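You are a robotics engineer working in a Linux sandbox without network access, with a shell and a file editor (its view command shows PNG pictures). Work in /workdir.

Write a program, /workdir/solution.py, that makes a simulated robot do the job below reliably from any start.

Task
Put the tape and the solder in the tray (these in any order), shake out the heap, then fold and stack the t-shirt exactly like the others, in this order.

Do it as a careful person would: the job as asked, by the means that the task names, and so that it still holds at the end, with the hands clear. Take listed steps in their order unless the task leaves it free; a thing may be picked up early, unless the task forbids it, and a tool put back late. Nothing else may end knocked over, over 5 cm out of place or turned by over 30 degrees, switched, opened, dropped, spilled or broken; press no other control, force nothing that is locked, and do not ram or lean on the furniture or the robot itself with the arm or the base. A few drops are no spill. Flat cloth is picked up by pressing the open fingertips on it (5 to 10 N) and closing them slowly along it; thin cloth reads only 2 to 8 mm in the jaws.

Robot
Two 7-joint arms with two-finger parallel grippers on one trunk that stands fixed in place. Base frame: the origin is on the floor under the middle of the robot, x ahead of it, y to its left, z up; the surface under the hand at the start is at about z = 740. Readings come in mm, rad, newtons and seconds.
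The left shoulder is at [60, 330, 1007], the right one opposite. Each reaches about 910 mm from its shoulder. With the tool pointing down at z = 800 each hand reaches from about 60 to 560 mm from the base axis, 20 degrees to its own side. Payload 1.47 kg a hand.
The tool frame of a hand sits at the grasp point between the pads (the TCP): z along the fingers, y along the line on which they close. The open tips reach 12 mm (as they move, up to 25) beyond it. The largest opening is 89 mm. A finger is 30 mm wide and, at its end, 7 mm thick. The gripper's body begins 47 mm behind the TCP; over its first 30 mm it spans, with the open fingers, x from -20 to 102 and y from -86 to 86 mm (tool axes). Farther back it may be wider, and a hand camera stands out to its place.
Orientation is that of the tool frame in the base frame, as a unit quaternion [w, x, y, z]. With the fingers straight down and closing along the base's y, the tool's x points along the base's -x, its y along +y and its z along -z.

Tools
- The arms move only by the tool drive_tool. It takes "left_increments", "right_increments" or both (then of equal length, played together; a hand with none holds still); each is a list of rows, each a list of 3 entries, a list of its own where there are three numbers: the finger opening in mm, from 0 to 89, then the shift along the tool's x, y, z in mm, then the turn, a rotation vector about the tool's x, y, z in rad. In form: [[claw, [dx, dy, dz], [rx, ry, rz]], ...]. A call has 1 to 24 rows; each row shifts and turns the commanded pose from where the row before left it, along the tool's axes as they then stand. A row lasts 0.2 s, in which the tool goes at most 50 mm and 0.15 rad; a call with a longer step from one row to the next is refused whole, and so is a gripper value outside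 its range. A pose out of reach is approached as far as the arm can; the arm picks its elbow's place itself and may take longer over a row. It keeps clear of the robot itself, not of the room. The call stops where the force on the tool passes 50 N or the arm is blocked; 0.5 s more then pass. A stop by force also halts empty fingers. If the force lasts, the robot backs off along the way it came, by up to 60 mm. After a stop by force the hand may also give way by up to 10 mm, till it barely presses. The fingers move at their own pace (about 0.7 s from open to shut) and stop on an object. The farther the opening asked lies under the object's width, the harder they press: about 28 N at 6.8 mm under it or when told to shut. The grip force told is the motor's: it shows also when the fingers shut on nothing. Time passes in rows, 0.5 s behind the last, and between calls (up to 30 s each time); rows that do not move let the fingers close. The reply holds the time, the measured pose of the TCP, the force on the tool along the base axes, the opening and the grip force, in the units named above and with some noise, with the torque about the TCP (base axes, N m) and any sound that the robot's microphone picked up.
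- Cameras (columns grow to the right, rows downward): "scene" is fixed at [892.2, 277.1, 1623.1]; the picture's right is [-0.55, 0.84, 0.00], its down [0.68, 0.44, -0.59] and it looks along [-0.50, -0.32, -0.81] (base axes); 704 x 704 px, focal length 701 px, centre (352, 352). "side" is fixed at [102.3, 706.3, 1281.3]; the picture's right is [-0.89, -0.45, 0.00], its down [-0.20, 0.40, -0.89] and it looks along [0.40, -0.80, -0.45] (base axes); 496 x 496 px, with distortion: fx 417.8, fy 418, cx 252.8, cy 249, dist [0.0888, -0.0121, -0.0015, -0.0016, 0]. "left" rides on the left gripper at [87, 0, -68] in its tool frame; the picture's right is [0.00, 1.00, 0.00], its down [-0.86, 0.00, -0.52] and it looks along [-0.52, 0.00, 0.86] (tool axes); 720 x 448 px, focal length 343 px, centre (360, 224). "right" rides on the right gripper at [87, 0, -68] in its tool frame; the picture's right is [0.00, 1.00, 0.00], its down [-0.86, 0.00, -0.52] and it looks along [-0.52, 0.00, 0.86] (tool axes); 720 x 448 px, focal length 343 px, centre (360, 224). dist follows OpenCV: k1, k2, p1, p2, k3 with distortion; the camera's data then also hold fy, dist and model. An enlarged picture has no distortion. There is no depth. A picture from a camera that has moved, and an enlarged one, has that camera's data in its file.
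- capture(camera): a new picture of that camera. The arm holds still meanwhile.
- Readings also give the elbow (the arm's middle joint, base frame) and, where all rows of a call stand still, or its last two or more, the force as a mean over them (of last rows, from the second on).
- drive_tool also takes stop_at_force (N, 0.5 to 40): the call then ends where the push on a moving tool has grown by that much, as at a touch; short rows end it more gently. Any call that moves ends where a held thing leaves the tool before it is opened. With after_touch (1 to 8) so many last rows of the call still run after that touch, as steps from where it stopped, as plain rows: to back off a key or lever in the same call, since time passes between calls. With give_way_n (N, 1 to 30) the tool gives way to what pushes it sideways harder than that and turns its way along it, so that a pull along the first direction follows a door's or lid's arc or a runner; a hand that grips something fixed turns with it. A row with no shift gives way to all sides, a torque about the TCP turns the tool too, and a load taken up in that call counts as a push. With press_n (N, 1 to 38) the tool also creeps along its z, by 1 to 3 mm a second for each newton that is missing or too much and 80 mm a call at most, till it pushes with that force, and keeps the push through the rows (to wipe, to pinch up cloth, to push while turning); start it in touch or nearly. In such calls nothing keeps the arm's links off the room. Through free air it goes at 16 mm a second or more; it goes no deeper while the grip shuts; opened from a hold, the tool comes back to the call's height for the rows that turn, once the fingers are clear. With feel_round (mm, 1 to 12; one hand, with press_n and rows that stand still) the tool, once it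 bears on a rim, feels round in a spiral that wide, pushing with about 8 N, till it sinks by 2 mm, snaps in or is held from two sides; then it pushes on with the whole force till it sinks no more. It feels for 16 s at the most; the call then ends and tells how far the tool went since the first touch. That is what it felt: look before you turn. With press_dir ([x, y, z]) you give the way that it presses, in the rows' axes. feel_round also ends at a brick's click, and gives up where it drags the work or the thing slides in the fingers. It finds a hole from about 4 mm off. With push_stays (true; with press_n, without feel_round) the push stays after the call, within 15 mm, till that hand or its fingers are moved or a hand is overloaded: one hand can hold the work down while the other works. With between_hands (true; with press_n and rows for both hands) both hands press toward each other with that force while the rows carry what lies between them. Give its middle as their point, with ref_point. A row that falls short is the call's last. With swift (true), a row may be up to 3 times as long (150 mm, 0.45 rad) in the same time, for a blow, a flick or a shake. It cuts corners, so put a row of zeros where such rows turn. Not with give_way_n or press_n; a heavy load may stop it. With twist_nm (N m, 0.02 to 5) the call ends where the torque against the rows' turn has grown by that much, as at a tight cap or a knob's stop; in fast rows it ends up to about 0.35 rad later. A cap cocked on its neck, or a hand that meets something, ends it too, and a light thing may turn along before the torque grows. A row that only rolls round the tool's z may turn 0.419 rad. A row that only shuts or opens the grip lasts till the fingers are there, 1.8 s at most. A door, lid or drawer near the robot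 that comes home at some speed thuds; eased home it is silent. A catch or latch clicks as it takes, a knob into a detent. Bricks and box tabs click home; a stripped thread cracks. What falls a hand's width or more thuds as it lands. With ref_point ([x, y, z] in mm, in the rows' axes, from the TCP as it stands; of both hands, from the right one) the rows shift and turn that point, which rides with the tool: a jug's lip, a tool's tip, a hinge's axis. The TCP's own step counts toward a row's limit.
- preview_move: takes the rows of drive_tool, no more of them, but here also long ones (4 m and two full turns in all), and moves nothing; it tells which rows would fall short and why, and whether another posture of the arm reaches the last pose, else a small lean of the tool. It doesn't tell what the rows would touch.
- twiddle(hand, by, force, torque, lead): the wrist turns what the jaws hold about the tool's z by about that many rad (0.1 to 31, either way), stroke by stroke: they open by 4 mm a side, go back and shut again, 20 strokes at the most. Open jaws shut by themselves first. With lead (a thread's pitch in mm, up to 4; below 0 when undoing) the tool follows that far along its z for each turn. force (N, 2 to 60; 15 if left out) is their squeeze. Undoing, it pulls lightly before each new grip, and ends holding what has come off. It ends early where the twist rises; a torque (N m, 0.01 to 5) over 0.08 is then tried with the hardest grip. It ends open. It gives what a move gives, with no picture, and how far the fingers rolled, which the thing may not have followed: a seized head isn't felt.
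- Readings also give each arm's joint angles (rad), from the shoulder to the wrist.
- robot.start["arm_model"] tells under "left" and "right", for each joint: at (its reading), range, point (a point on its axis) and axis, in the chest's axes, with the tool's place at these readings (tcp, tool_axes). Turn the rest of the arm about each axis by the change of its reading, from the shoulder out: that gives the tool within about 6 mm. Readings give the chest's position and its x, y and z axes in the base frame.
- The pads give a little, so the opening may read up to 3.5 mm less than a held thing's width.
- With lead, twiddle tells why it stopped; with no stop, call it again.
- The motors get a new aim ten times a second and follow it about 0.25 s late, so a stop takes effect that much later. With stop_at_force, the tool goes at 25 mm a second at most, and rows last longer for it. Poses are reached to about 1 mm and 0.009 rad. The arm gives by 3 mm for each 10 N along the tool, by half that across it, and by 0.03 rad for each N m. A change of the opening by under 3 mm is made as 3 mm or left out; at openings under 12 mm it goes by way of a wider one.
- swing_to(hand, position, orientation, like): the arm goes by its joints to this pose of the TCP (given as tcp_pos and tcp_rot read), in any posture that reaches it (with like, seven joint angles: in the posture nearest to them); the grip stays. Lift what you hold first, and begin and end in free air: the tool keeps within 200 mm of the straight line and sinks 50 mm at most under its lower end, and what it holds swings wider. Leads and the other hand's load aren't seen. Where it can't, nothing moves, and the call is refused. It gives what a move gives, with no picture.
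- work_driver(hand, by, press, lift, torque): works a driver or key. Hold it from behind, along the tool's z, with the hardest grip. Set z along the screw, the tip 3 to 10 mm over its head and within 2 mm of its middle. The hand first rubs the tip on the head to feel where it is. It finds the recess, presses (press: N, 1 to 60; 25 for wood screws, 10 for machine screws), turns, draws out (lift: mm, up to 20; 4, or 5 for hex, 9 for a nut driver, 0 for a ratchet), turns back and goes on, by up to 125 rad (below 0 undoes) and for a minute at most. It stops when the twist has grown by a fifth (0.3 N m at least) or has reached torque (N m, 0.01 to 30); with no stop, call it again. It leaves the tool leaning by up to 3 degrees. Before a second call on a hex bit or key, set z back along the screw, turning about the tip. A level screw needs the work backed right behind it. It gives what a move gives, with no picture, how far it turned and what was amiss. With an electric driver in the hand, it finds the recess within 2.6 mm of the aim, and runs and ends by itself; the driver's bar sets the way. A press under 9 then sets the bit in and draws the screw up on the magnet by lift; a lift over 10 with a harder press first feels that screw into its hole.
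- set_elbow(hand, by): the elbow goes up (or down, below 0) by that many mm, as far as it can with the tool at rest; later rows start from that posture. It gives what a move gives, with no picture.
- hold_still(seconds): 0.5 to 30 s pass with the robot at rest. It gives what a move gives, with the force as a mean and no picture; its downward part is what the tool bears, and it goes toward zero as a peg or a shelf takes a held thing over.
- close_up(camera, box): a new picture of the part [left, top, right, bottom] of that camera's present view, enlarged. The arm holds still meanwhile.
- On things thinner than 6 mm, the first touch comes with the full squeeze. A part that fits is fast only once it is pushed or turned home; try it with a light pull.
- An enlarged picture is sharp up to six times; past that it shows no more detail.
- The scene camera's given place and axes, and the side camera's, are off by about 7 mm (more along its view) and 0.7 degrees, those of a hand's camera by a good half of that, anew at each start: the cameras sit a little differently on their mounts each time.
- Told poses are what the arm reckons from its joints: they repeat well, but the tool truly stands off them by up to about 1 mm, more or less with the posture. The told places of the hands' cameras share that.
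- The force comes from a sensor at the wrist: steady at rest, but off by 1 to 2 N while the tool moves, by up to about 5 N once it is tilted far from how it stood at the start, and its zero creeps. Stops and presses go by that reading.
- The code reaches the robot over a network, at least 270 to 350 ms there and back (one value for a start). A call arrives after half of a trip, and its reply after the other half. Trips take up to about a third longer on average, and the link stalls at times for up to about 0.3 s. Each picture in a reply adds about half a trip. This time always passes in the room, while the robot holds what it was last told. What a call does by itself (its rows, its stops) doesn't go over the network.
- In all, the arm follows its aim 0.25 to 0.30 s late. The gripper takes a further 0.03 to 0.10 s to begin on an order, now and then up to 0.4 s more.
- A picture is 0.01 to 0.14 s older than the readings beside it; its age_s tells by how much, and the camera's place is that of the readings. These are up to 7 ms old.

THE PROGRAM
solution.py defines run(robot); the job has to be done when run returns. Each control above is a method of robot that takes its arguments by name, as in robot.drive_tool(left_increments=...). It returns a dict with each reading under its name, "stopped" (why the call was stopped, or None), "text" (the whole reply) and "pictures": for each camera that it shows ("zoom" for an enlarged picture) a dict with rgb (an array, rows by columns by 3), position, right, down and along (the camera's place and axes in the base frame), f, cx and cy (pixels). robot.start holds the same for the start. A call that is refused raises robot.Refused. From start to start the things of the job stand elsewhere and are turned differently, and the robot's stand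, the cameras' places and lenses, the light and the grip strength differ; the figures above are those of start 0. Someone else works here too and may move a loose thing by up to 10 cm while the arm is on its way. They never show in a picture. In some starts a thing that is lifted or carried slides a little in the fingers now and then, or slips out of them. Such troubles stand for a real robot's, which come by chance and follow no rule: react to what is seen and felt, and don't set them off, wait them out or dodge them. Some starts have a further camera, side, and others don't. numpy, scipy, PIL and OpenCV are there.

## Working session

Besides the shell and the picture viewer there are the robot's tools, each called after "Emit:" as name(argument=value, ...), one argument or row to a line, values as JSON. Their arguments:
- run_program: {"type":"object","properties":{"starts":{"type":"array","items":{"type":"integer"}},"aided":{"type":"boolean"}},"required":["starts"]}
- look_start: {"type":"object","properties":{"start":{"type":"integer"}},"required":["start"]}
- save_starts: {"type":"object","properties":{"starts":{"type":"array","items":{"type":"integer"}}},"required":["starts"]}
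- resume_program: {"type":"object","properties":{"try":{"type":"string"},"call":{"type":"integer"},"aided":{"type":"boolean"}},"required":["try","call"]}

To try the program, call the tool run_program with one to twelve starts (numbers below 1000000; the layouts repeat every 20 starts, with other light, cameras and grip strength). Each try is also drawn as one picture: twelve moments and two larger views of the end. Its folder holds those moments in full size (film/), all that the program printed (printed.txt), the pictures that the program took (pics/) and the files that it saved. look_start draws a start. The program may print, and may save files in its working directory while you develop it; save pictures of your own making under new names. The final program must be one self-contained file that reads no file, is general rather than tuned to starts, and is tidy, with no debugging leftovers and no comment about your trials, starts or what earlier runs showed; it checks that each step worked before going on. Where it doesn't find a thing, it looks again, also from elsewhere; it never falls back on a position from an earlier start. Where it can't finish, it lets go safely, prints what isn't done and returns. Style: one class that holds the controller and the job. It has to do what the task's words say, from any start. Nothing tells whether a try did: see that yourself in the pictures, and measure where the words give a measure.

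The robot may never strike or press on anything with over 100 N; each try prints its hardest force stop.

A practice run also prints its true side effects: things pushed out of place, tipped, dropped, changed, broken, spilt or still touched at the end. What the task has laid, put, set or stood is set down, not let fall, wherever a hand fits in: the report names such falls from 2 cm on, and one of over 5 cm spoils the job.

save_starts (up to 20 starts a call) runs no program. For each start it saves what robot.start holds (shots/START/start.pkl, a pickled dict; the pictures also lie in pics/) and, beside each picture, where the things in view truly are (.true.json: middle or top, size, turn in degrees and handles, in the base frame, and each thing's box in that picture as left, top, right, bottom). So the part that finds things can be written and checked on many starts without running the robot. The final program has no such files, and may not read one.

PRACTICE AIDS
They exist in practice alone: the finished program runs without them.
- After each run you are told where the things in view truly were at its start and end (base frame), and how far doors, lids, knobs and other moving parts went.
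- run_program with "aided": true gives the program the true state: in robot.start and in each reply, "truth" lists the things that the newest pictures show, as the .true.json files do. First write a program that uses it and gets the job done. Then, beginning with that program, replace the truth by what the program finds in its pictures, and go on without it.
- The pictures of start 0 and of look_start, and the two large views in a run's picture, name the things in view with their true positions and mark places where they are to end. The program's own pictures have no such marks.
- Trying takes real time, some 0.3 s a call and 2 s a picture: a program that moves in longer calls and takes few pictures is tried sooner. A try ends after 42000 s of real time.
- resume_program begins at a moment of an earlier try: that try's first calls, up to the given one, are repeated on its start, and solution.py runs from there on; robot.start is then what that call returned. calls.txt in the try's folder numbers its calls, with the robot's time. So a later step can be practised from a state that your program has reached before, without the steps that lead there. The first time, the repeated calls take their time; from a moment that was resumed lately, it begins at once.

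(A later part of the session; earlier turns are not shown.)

View /workdir/view/a.png

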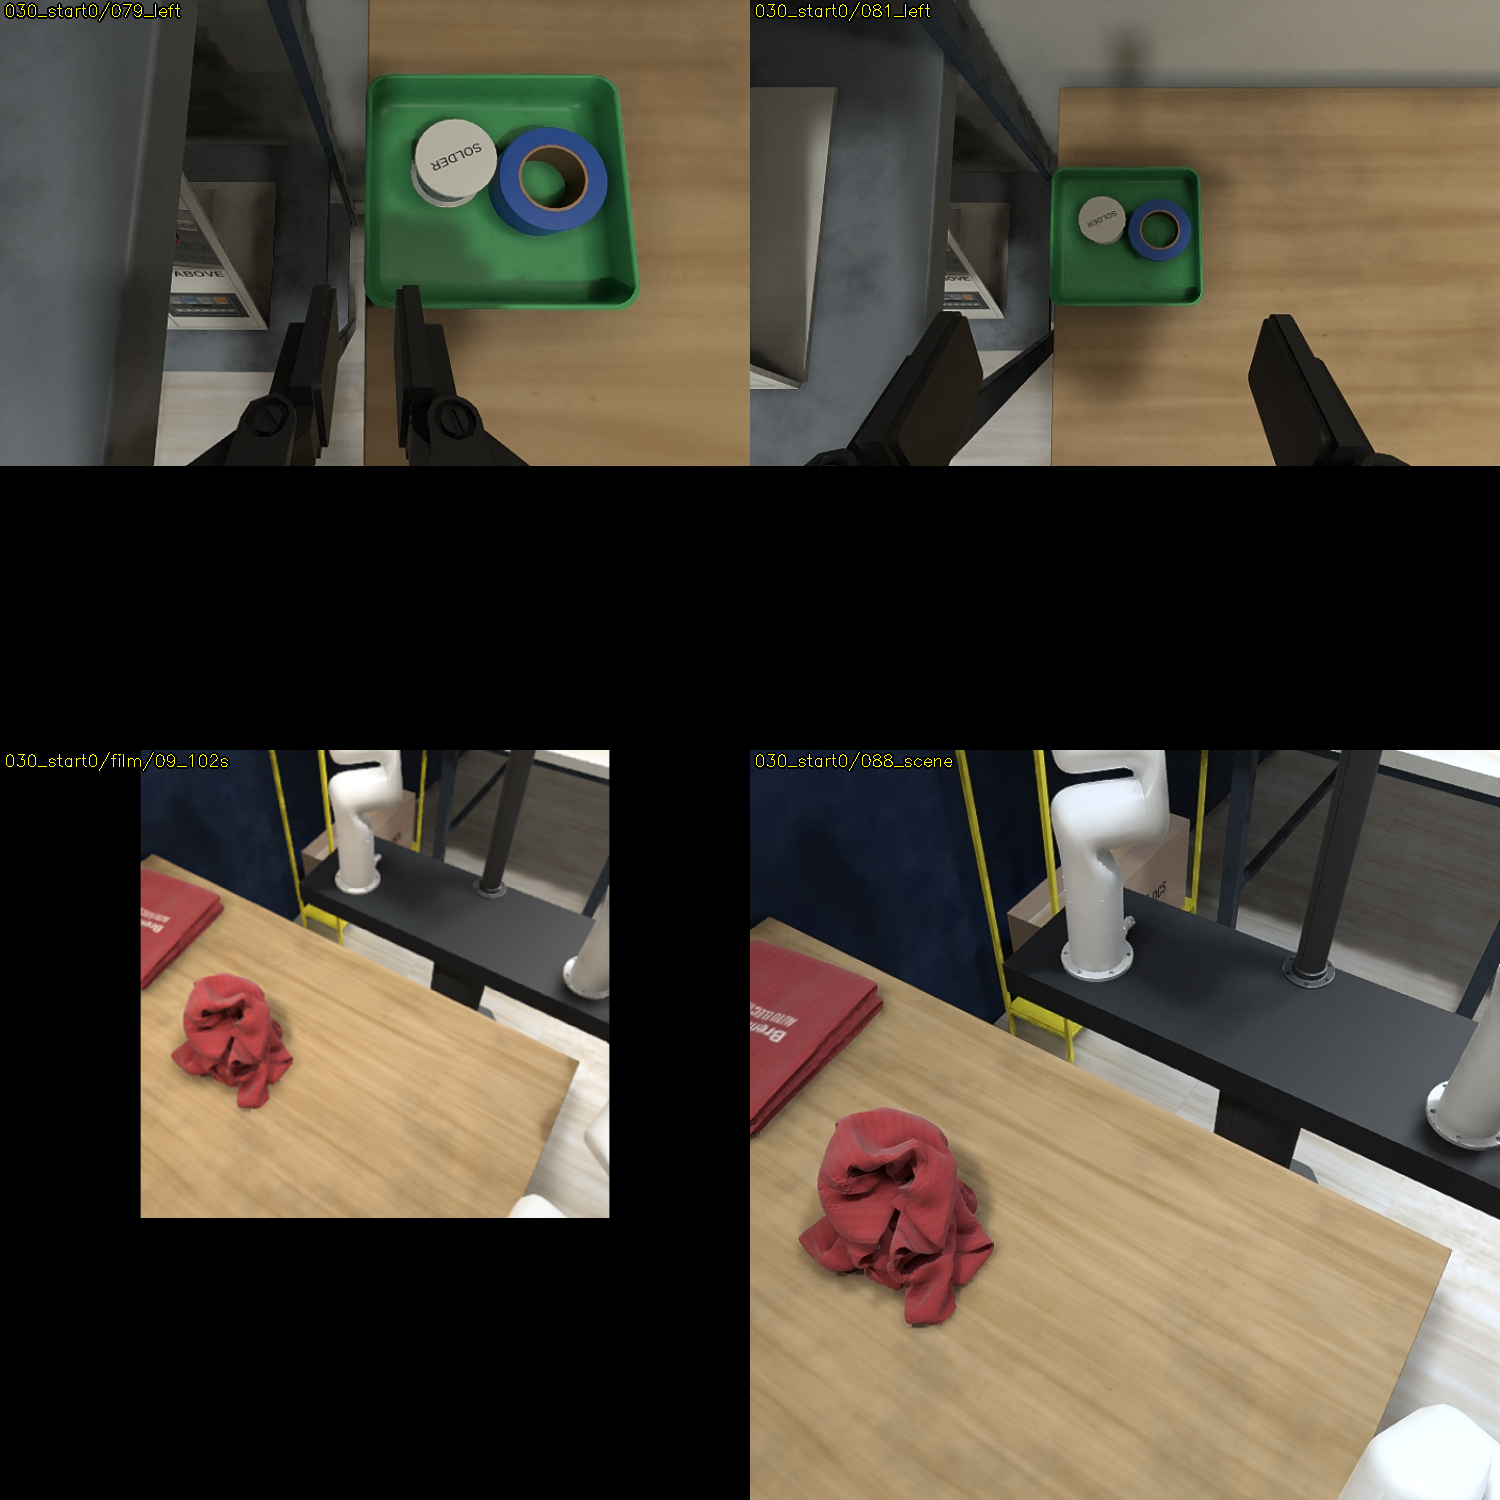

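```bash
cd /workdir; cat solution.py; wc -l dev/job.py; sed -n 1,420p dev/job.py
```

```text
import sys; sys.path.insert(0,'/workdir/dev')
from devjob import *
def run(robot):
    j=Dev(robot); log('start',time.strftime('%H:%M:%S'))
    j.run(); j.picture('scene'); log('end',time.strftime('%H:%M:%S'))
913 dev/job.py
"""Stow the tape and the solder, shake out the t-shirt, fold it and stack it on its pile."""
import cv2
import numpy as np
from scipy import ndimage, optimize
from scipy.spatial.transform import Rotation

HANDS = ("left", "right")
SIDE = {"left": 1, "right": -1}
SHOULDER = {"left": np.array([60.0, 330.0, 1007.0]), "right": np.array([60.0, -330.0, 1007.0])}
TABLE = 740.0
NEAR_EDGE = 280.0

# Pictures are resampled onto a plan of the table, indexed [x, y].
CELL = 2.0
ORIGIN = np.array([200.0, -940.0])
PLAN = np.stack(np.meshgrid(np.arange(ORIGIN[0], 1080, CELL), np.arange(ORIGIN[1], 400, CELL), indexing="ij"), -1)

# Diameter and height of the small things, and their place along the tray.
SMALL = {"tape": (54.0, 19.0, -24.0), "solder": (40.0, 25.0, 32.0)}
MIDLINE = -15.0
HEM = 905.0
PILE_TOP = 779.0
TRAY_HEIGHT = 26.0
TRAY_PARKED = np.array([935.0, 315.0])

# One half of the t-shirt's pattern: across from its middle, up from its hem.
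PATTERN = {"hem": (240, 0), "armpit": (240, 392), "underarm": (285, 405), "cuff": (352, 495),
           "shoulder": (208, 603), "neck": (76, 672), "nape": (35, 652)}
FOLDED = (360.0, 282.0)
# Folds are round and spread, so they are aimed this much inside the finished size.
SPREAD = (10.0, 16.0)


class Trouble(Exception):
    """A step did not go as planned."""


def unit(degrees):
    return np.array([np.cos(np.radians(degrees)), np.sin(np.radians(degrees))])


def heading(vector):
    return np.degrees(np.arctan2(vector[1], vector[0]))


def wrap(angle, period=360):
    return (angle + period / 2) % period - period / 2


def norm(vector):
    return np.linalg.norm(vector, axis=-1)


def at(xy, z):
    return np.array([xy[0], xy[1], z], float)


def turned(points, degrees):
    c, s = unit(degrees)
    return np.asarray(points, float) @ np.array([[c, s], [-s, c]])


def tool(azimuth, tilt=0.0):
    """Tool axes with the camera on the side of the azimuth, the fingers leaning that way from straight down."""
    return Rotation.from_euler("ZY", [azimuth, -tilt], degrees=True).as_matrix() @ np.diag([1.0, -1.0, -1.0])


def tip_length(opening):
    """How far the fingertips reach beyond the TCP."""
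    return 25.6 - 0.00265 * (opening - 19) ** 2


class Job:
    def __init__(self, robot):
        self.robot = robot
        self.now = robot.start
        self.claw = {hand: 89.0 for hand in HANDS}
        self.wood = {}
        self.pile = None
        self.pile_home = None
        self.tray_home = None

    # ---------------------------------------------------------------- moving

    def pos(self, hand):
        return np.array(self.now[hand + "_tcp_pos"], float)

    def axes(self, hand):
        w, x, y, z = self.now[hand + "_tcp_rot"]
        return Rotation.from_quat([x, y, z, w]).as_matrix()

    def width(self, hand):
        return self.now[hand + "_width"]

    def call(self, control, **arguments):
        try:
            reply = getattr(self.robot, control)(**arguments)
        except self.robot.Refused as refusal:
            raise Trouble(f"{control} was refused: {refusal}")
        if "clock" in reply and "left_tcp_pos" in reply:
            self.now = reply
        return reply

    @staticmethod
    def stretch(hand, point, axes):
        """Distance from the shoulder to the wrist that a pose needs."""
        arm = np.asarray(point) - 247 * axes[:, 2] - SHOULDER[hand]
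        along = arm @ axes[:, 2]
        return np.hypot(along, norm(arm - along * axes[:, 2]) - 76)

    @staticmethod
    def bearing(hand, point):
        return heading(np.asarray(point)[:2] - SHOULDER[hand][:2])

    def easy(self, hand, point, least=0, azimuth=None):
        """The most upright orientation in which the hand reaches a point with ease, rolled to an azimuth if given."""
        bearing = self.bearing(hand, point)
        roll = Rotation.from_euler("z", 0 if azimuth is None else bearing - azimuth, degrees=True).as_matrix()
        options = [tool(bearing, tilt) @ roll for tilt in sorted(range(least or -40, 120, 2), key=abs)]
        return min(options, key=lambda axes: max(abs(self.stretch(hand, point, axes) - 425), 185))

    def go(self, *legs, step=48.0, **options):
        """Drive through legs of {hand: (position, axes, opening)}; None keeps what is, a leg may set its own step."""
        hands = [hand for hand in HANDS if any(hand in leg for leg in legs)]
        last = {hand: (self.pos(hand), self.axes(hand), self.claw[hand]) for hand in hands}
        way = []
        for leg in legs:
            goal = {hand: tuple(old if new is None else new for old, new in zip(last[hand], leg.get(hand, [None] * 3)))
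                    for hand in hands}
            shift = {hand: np.asarray(goal[hand][0], float) - last[hand][0] for hand in hands}
            turn = {hand: Rotation.from_matrix(last[hand][1].T @ goal[hand][1]).as_rotvec() for hand in hands}
            most = 0.42 if options.get("swift") else 0.14
            count = int(np.ceil(max([1] + [max(norm(shift[hand]) / leg.get("step", step), norm(turn[hand]) / most)
                                           for hand in hands])))
            for part in np.arange(1, count + 1) / count:
                way.append({hand: (last[hand][0] + shift[hand] * part,
                                   last[hand][1] @ Rotation.from_rotvec(turn[hand] * part).as_matrix(), goal[hand][2])
                            for hand in hands})
            last = {hand: (np.asarray(goal[hand][0], float),) + goal[hand][1:] for hand in hands}
        for first in range(0, len(way), 24):
            if not self.drive(way[first:first + 24], options):
                return False
        return True

    def drive(self, way, options):
        """Play up to 24 poses in one call; False if it ended at the touch that was asked for."""
        limits = (149.0, 0.44) if options.get("swift") else (49.9, 0.149)
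        rows = {}
        for hand in way[0]:
            point, axes = self.pos(hand), self.axes(hand)
            rows[hand + "_increments"] = []
            for pose in way:
                steps = [axes.T @ (pose[hand][0] - point), Rotation.from_matrix(axes.T @ pose[hand][1]).as_rotvec()]
                shift, turn = (move * min(1, limit / (norm(move) + 1e-9)) for move, limit in zip(steps, limits))
                point, axes = point + axes @ shift, axes @ Rotation.from_rotvec(turn).as_matrix()
                rows[hand + "_increments"].append([float(pose[hand][2]), shift.tolist(), turn.tolist()])
        reply = self.call("drive_tool", **rows, **options)
        stopped = reply["stopped"]
        if not stopped:
            self.claw.update({hand: pose[2] for hand, pose in way[-1].items()})
            for hand, pose in way[-1].items():
                if norm(self.pos(hand) - pose[0]) > 25:
                    raise Trouble(f"the {hand} hand fell short")
            return True
        if "stop_at_force" in options and "left the tool" not in stopped:
            return False
        raise Trouble(stopped)

    def move(self, hand, point=None, axes=None, opening=None, **options):
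        return self.go({hand: (point, axes, opening)}, **options)

    def swing(self, hand, point, azimuth, tilt):
        """Go by the joints to a pose in free air, ending with the elbow up and no joint wound up."""
        x, y, z, w = Rotation.from_matrix(tool(azimuth, tilt)).as_quat()
        like = [-SIDE[hand] * np.radians(self.bearing(hand, point)), 0.0, 0.0, 1.8, 0.0, 1.3, 0.0]
        self.call("swing_to", hand=hand, position=[float(v) for v in point], orientation=[w, x, y, z], like=like)

    # ---------------------------------------------------------------- seeing

    def picture(self, camera):
        return self.sorted_colours(self.call("capture", camera=camera)["pictures"][camera], camera)

    def sorted_colours(self, picture, camera):
        """Add to a picture which pixels show what, judging their colour against that of the table."""
        light = np.log(cv2.GaussianBlur(picture["rgb"].astype(np.float32), (0, 0), 0.8) + 6)
        colour = np.stack([light[..., 0] - light[..., 1], light[..., 2] - light[..., 1], light[..., 1]], -1)
        wood = (colour[..., 0] > 0.02) & (colour[..., 0] < 0.48) & (colour[..., 1] < -0.2) & (colour[..., 2] > 4)
        if wood.mean() > 0.1 or camera not in self.wood:
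            self.wood[camera] = np.median(colour[wood], 0)
        red, blue, bright = np.moveaxis(colour - self.wood[camera], -1, 0)
        return dict(picture, bright=bright,
                    cloth=(red > 0.27) & (blue > 0.13),
                    table=(abs(red) < 0.27) & (abs(blue) < 0.16) & (bright > -1.3),
                    tape=(red < -0.3) & (blue > 0.65) & (bright > -1.3),
                    tray=(red < -0.5) & (blue < 0.3),
                    solder=(abs(red + 0.17) < 0.14) & (blue > 0.15) & (blue < 0.6) & (bright > -0.3),
                    letters=(red < 0.2) & (blue > 0.16) & (bright > -0.25))

    @staticmethod
    def plan(picture, layer, z):
        """One layer of a picture, laid onto the plan at the height z."""
        ray = np.dstack([PLAN, np.full(PLAN.shape[:2], z)]) - np.array(picture["position"])
        depth = np.maximum(ray @ np.array(picture["along"]), 1e-3)
        column, row = (np.clip(picture["f"] * (ray @ np.array(picture[axis])) / depth + picture[centre] - 0.5, -9, 9999)
                       for axis, centre in (("right", "cx"), ("down", "cy")))
        return cv2.remap(picture[layer].astype(np.float32), column.astype(np.float32), row.astype(np.float32),
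                         cv2.INTER_LINEAR)

    @staticmethod
    def blobs(mask, most):
        """The connected parts of a mask, the largest first."""
        _, labels, stats, _ = cv2.connectedComponentsWithStats(mask.astype(np.uint8))
        return [labels == label for label in 1 + np.argsort(-stats[1:, cv2.CC_STAT_AREA])[:most]]

    @staticmethod
    def outline(mask):
        contour = max(cv2.findContours(mask.astype(np.uint8), cv2.RETR_EXTERNAL, cv2.CHAIN_APPROX_NONE)[0], key=len)
        return ORIGIN + contour[:, 0, ::-1] * CELL

    def spot_small(self, picture, name):
        """Where the tape or the solder stands in a picture, or None."""
        diameter, height, _ = SMALL[name]
        z = TABLE + height * (0.6 if name == "tape" else 1)
        ground = self.plan(picture, "table", z) + self.plan(picture, "tray", z)
        for blob in self.blobs(self.plan(picture, name, z) > 0.5, 12):
            if not 0.25 < blob.sum() * CELL ** 2 / diameter ** 2 < 1.6:
                continue
            if name == "tape":
                centre, radius = cv2.minEnclosingCircle(self.outline(blob).astype(np.float32))
            else:
                depth = ndimage.distance_transform_edt(ndimage.binary_fill_holes(blob)) * CELL
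                centre, radius = PLAN[depth > depth.max() - 2].mean(0), depth.max()
            around = abs(norm(PLAN - centre) - diameter / 2 - 12) < 5
            if 0.7 < 2 * radius / diameter < 1.4 and ground[around].mean() > 0.5 and centre[0] > NEAR_EDGE:
                return np.array(centre)
        return None

    def spot_tray(self, picture):
        """The tray's middle and the heading of its long side (to the left) in a picture, or None."""
        for blob in self.blobs(self.plan(picture, "tray", TABLE + TRAY_HEIGHT - 2) > 0.5, 1):
            centre, size, angle = cv2.minAreaRect(self.outline(blob).astype(np.float32))
            if 108 < min(size) and max(size) < 160:
                return np.array(centre), 90 + wrap(angle, 90)
        return None

    def search(self, hand, spot, what, places):
        """Look from the present pose, then from the given places, until the spotter finds its thing."""
        for place in [None] + list(places):
            if place is not None:
                self.go({hand: (at(self.pos(hand), max(self.pos(hand)[2], 980)), None, None)},
                        {hand: (place, tool(self.bearing(hand, place), 25), 89)})
            found = spot(self.picture(hand))
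            if found is not None:
                return found
        raise Trouble(f"the {what} was not found")

    # ---------------------------------------------------------------- tape, solder and tray

    def find_tray(self):
        """Find the tray with the left hand's camera, which ends up right above it."""
        places = ([750, 290, 1080], [420, 120, 1080], [480, -100, 1080])
        centre, _ = self.search("left", self.spot_tray, "tray", places)
        azimuth = self.bearing("left", centre)
        point = at(centre - unit(azimuth) * 60, 960)
        self.move("left", point, self.easy("left", point, 30), 89)
        return self.search("left", self.spot_tray, "tray", places)

    def stow(self, name):
        """Bring the tape or the solder into the tray, until it is seen there."""
        diameter, height, offset = SMALL[name]
        places = ([420, -450, 1100], [420, 0, 1100], [680, -250, 1100], [330, -250, 1100])
        for _ in range(6):
            self.move("right", [400, -200, 1120], tool(10, 25), 89)
            thing = self.search("right", lambda picture: self.spot_small(picture, name), name, places)
            tray, along = self.search("right", self.spot_tray, "tray", places[1:] + places[:1])
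            if np.all(abs(turned(thing - tray, -along)) < np.array([66, 61]) - diameter / 2):
                return
            try:
                self.carry(name, thing, tray, along)
            except Trouble as trouble:
                print(f"{name}: {trouble}")
            self.move("right", at(self.pos("right"), 960), opening=min(89, self.width("right") + 10))
        raise Trouble(f"the {name} is not in the tray")

    def carry(self, name, thing, tray, along):
        diameter, height, offset = SMALL[name]
        axes = tool(along)
        eye = unit(along) * 45
        self.move("right", at(tray - eye, 930), axes, 89)
        tray, along = self.spot_tray(self.picture("right")) or (tray, along)
        for _ in range(4):
            self.go({"right": (at(thing - eye, 930), axes, 89)}, {"right": (at(thing, 830), axes, 89)})
            seen = self.spot_small(self.picture("right"), name)
            if seen is None:
                raise Trouble("it is no longer there")
            thing, moved = seen, norm(seen - thing)
            if moved < 15:
                break
        low = TABLE + tip_length(diameter) + 3
        self.move("right", at(thing, TABLE + height + 28), axes, diameter + 24)
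        if not self.move("right", at(thing, low), step=10, stop_at_force=6):
            raise Trouble("the fingers met something")
        self.move("right", opening=diameter - 8)
        if self.width("right") < diameter - 6:
            raise Trouble("the grip is empty")
        goal = tray + unit(along) * offset + unit(along - 90) * (8 if name == "solder" else 0)
        over = low + TRAY_HEIGHT + 8
        self.go({"right": (at(thing, over), None, None)}, {"right": (at(goal, over), tool(along), None)})
        self.move("right", at(goal, low + 2), step=10, stop_at_force=3)
        if self.pos("right")[2] > low + 14:
            self.move("right", at(goal, over + 10))
            self.move("right", at(tray - unit(along) * 130, over + 10))
            self.move("right", at(self.pos("right"), low), step=10, stop_at_force=3)
        self.move("right", opening=diameter + 9)

    def slide_tray(self, goal, goal_along):
        """Slide the tray by its left wall, until it is seen at the goal."""
        for _ in range(4):
            tray, along = self.find_tray()
            if norm(tray - goal) < 15 and abs(along - goal_along) < 10:
                return

            def hold(middle, angle, lift=0):
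                point = middle + turned([63, 34], angle)
                return at(point, TABLE + 35 + lift), tool(angle - 90, 40)

            try:
                self.go({"left": hold(tray, along, 70) + (24,)}, {"left": hold(tray, along, 30) + (24,)})
                if not self.move("left", *hold(tray, along), step=10, stop_at_force=6):
                    raise Trouble("the fingers met something")
                self.move("left", opening=0)
                if self.width("left") < 1:
                    raise Trouble("the grip is empty")
                bend = (tray + goal) / 2 + [0, 50 * (norm(tray - goal) > 300)]
                self.go({"left": hold(bend, (along + goal_along) / 2) + (0,)}, {"left": hold(goal, goal_along) + (0,)},
                        step=30)
            except Trouble as trouble:
                print(f"tray: {trouble}")
            self.move("left", opening=20)
            self.move("left", self.pos("left") - self.axes("left")[:, 2] * 110)
        raise Trouble("the tray could not be moved")

    # ---------------------------------------------------------------- the shape of the shirt

    def shirt_mask(self, pictures):
        """The loose shirt on the plan, and how much of its print shows (mm2)."""
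        votes = np.zeros(PLAN.shape[:2])
        letters = np.zeros(PLAN.shape[:2], bool)
        for picture in pictures:
            eye = np.array(picture["position"])
            weight = 1 / (1 + (norm(PLAN - eye[:2]) / (eye[2] - TABLE)) ** 2) ** 3
            cloth, table, tray, white = (self.plan(picture, layer, TABLE + 4)
                                         for layer in ("cloth", "table", "tray", "letters"))
            if self.pile is not None:
                shadow = self.pile_shadow(eye)
                cloth, white, table = cloth * ~shadow, white * ~shadow, table + 0.01 * shadow
            votes += weight * (cloth - table - tray)
            letters |= white > 0.5
        unknown = (abs(votes) < 1e-5) & (PLAN[..., 0] > NEAR_EDGE) & (PLAN[..., 1] < 375)
        gap, nearest = ndimage.distance_transform_edt(unknown, return_indices=True)
        mask = ndimage.binary_opening((votes[tuple(nearest)] > 0) & (gap * CELL < 25), iterations=2)
        for blob in self.blobs(ndimage.binary_closing(mask, iterations=2), 1):
            blob = ndimage.binary_fill_holes(blob)
            return blob, (letters & ndimage.binary_erosion(blob, iterations=5)).sum() * CELL ** 2
        raise Trouble("the shirt was not found")

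    def pile_shadow(self, eye):
        """The part of the plan that the pile covers, seen from a camera."""
        centre, angle, size = self.pile
        corners = centre + turned(np.array([[1, 1], [1, -1], [-1, -1], [-1, 1]]) * (size / 2 + 12), angle)
        corners = np.vstack([corners, eye[:2] + (corners - eye[:2]) * (eye[2] - TABLE) / (eye[2] - TABLE - 45)])
        hull = cv2.convexHull(np.round((corners - ORIGIN) / CELL)[:, ::-1].astype(np.int32))
        return cv2.fillConvexPoly(np.zeros(PLAN.shape[:2], np.uint8), hull, 1) > 0

    @staticmethod
    def placed(points, shape):
        """Where points of the pattern lie for a shape: x, y, heading, and a crease's heading and distance."""
        points = np.asarray(points, float) - [0, 350]
        beyond = np.maximum(points @ unit(shape[3]) - shape[4], 0)
        return turned(points - 2 * beyond[..., None] * unit(shape[3]), shape[2]) + shape[:2]

    def layers(self, shape, corner, cell, size):
        """How many plies (0 to 2) of a shape lie over each cell of a raster."""
        half = np.array(list(PATTERN.values()), float)
        ring = np.vstack([half, half[::-1] * [-1, 1], half[:1]])
        beyond = (ring - [0, 350]) @ unit(shape[3]) - shape[4]
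        plies = np.zeros(size, np.uint8)
        for side in (beyond, -beyond):
            part = []
            for k in range(len(ring) - 1):
                if side[k] > 0:
                    part.append(ring[k])
                if side[k] * side[k + 1] < 0:
                    part.append(ring[k] + (ring[k + 1] - ring[k]) * side[k] / (side[k] - side[k + 1]))
            if part:
                pixels = np.round((self.placed(part, shape) - corner)[:, ::-1] / cell * 16).astype(np.int32)
                plies += cv2.fillPoly(np.zeros(size, np.uint8), [pixels], 1, shift=4)
        return plies

    def fit_shape(self, mask):
        """The pattern, creased once at the most, that best matches a mask, and how well (0 to 1)."""
        coarse = mask[::3, ::3]
        cell = 3 * CELL
        seen = (PLAN[::3, ::3, 0] > NEAR_EDGE) | coarse

        def rings(image):
            centre = np.array(ndimage.center_of_mass(image))
            polar = cv2.warpPolar(image.astype(np.float32), (28, 72), tuple(centre[::-1]), 560 / cell,
                                  cv2.INTER_LINEAR + cv2.WARP_FILL_OUTLIERS)
            return centre * cell, polar * np.sqrt(np.arange(28) + 0.5)

        def misfit(shape):
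            model = (self.layers(shape, ORIGIN, cell, coarse.shape) > 0) & seen
            return 1 - (model & coarse).sum() / (model | coarse).sum()

        middle, target = rings(coarse)
        guesses = []
        for crease in [(0, 600)] + [(angle, far) for angle in np.arange(0.1, 360, 10) for far in range(10, 330, 28)]:
            centre, polar = rings(self.layers(np.array([0, 0, 0, *crease]), np.full(2, -600), cell, (200, 200)) > 0)
            match = np.fft.irfft((np.fft.rfft(polar, axis=0) * np.fft.rfft(target, axis=0).conj()).sum(1))
```

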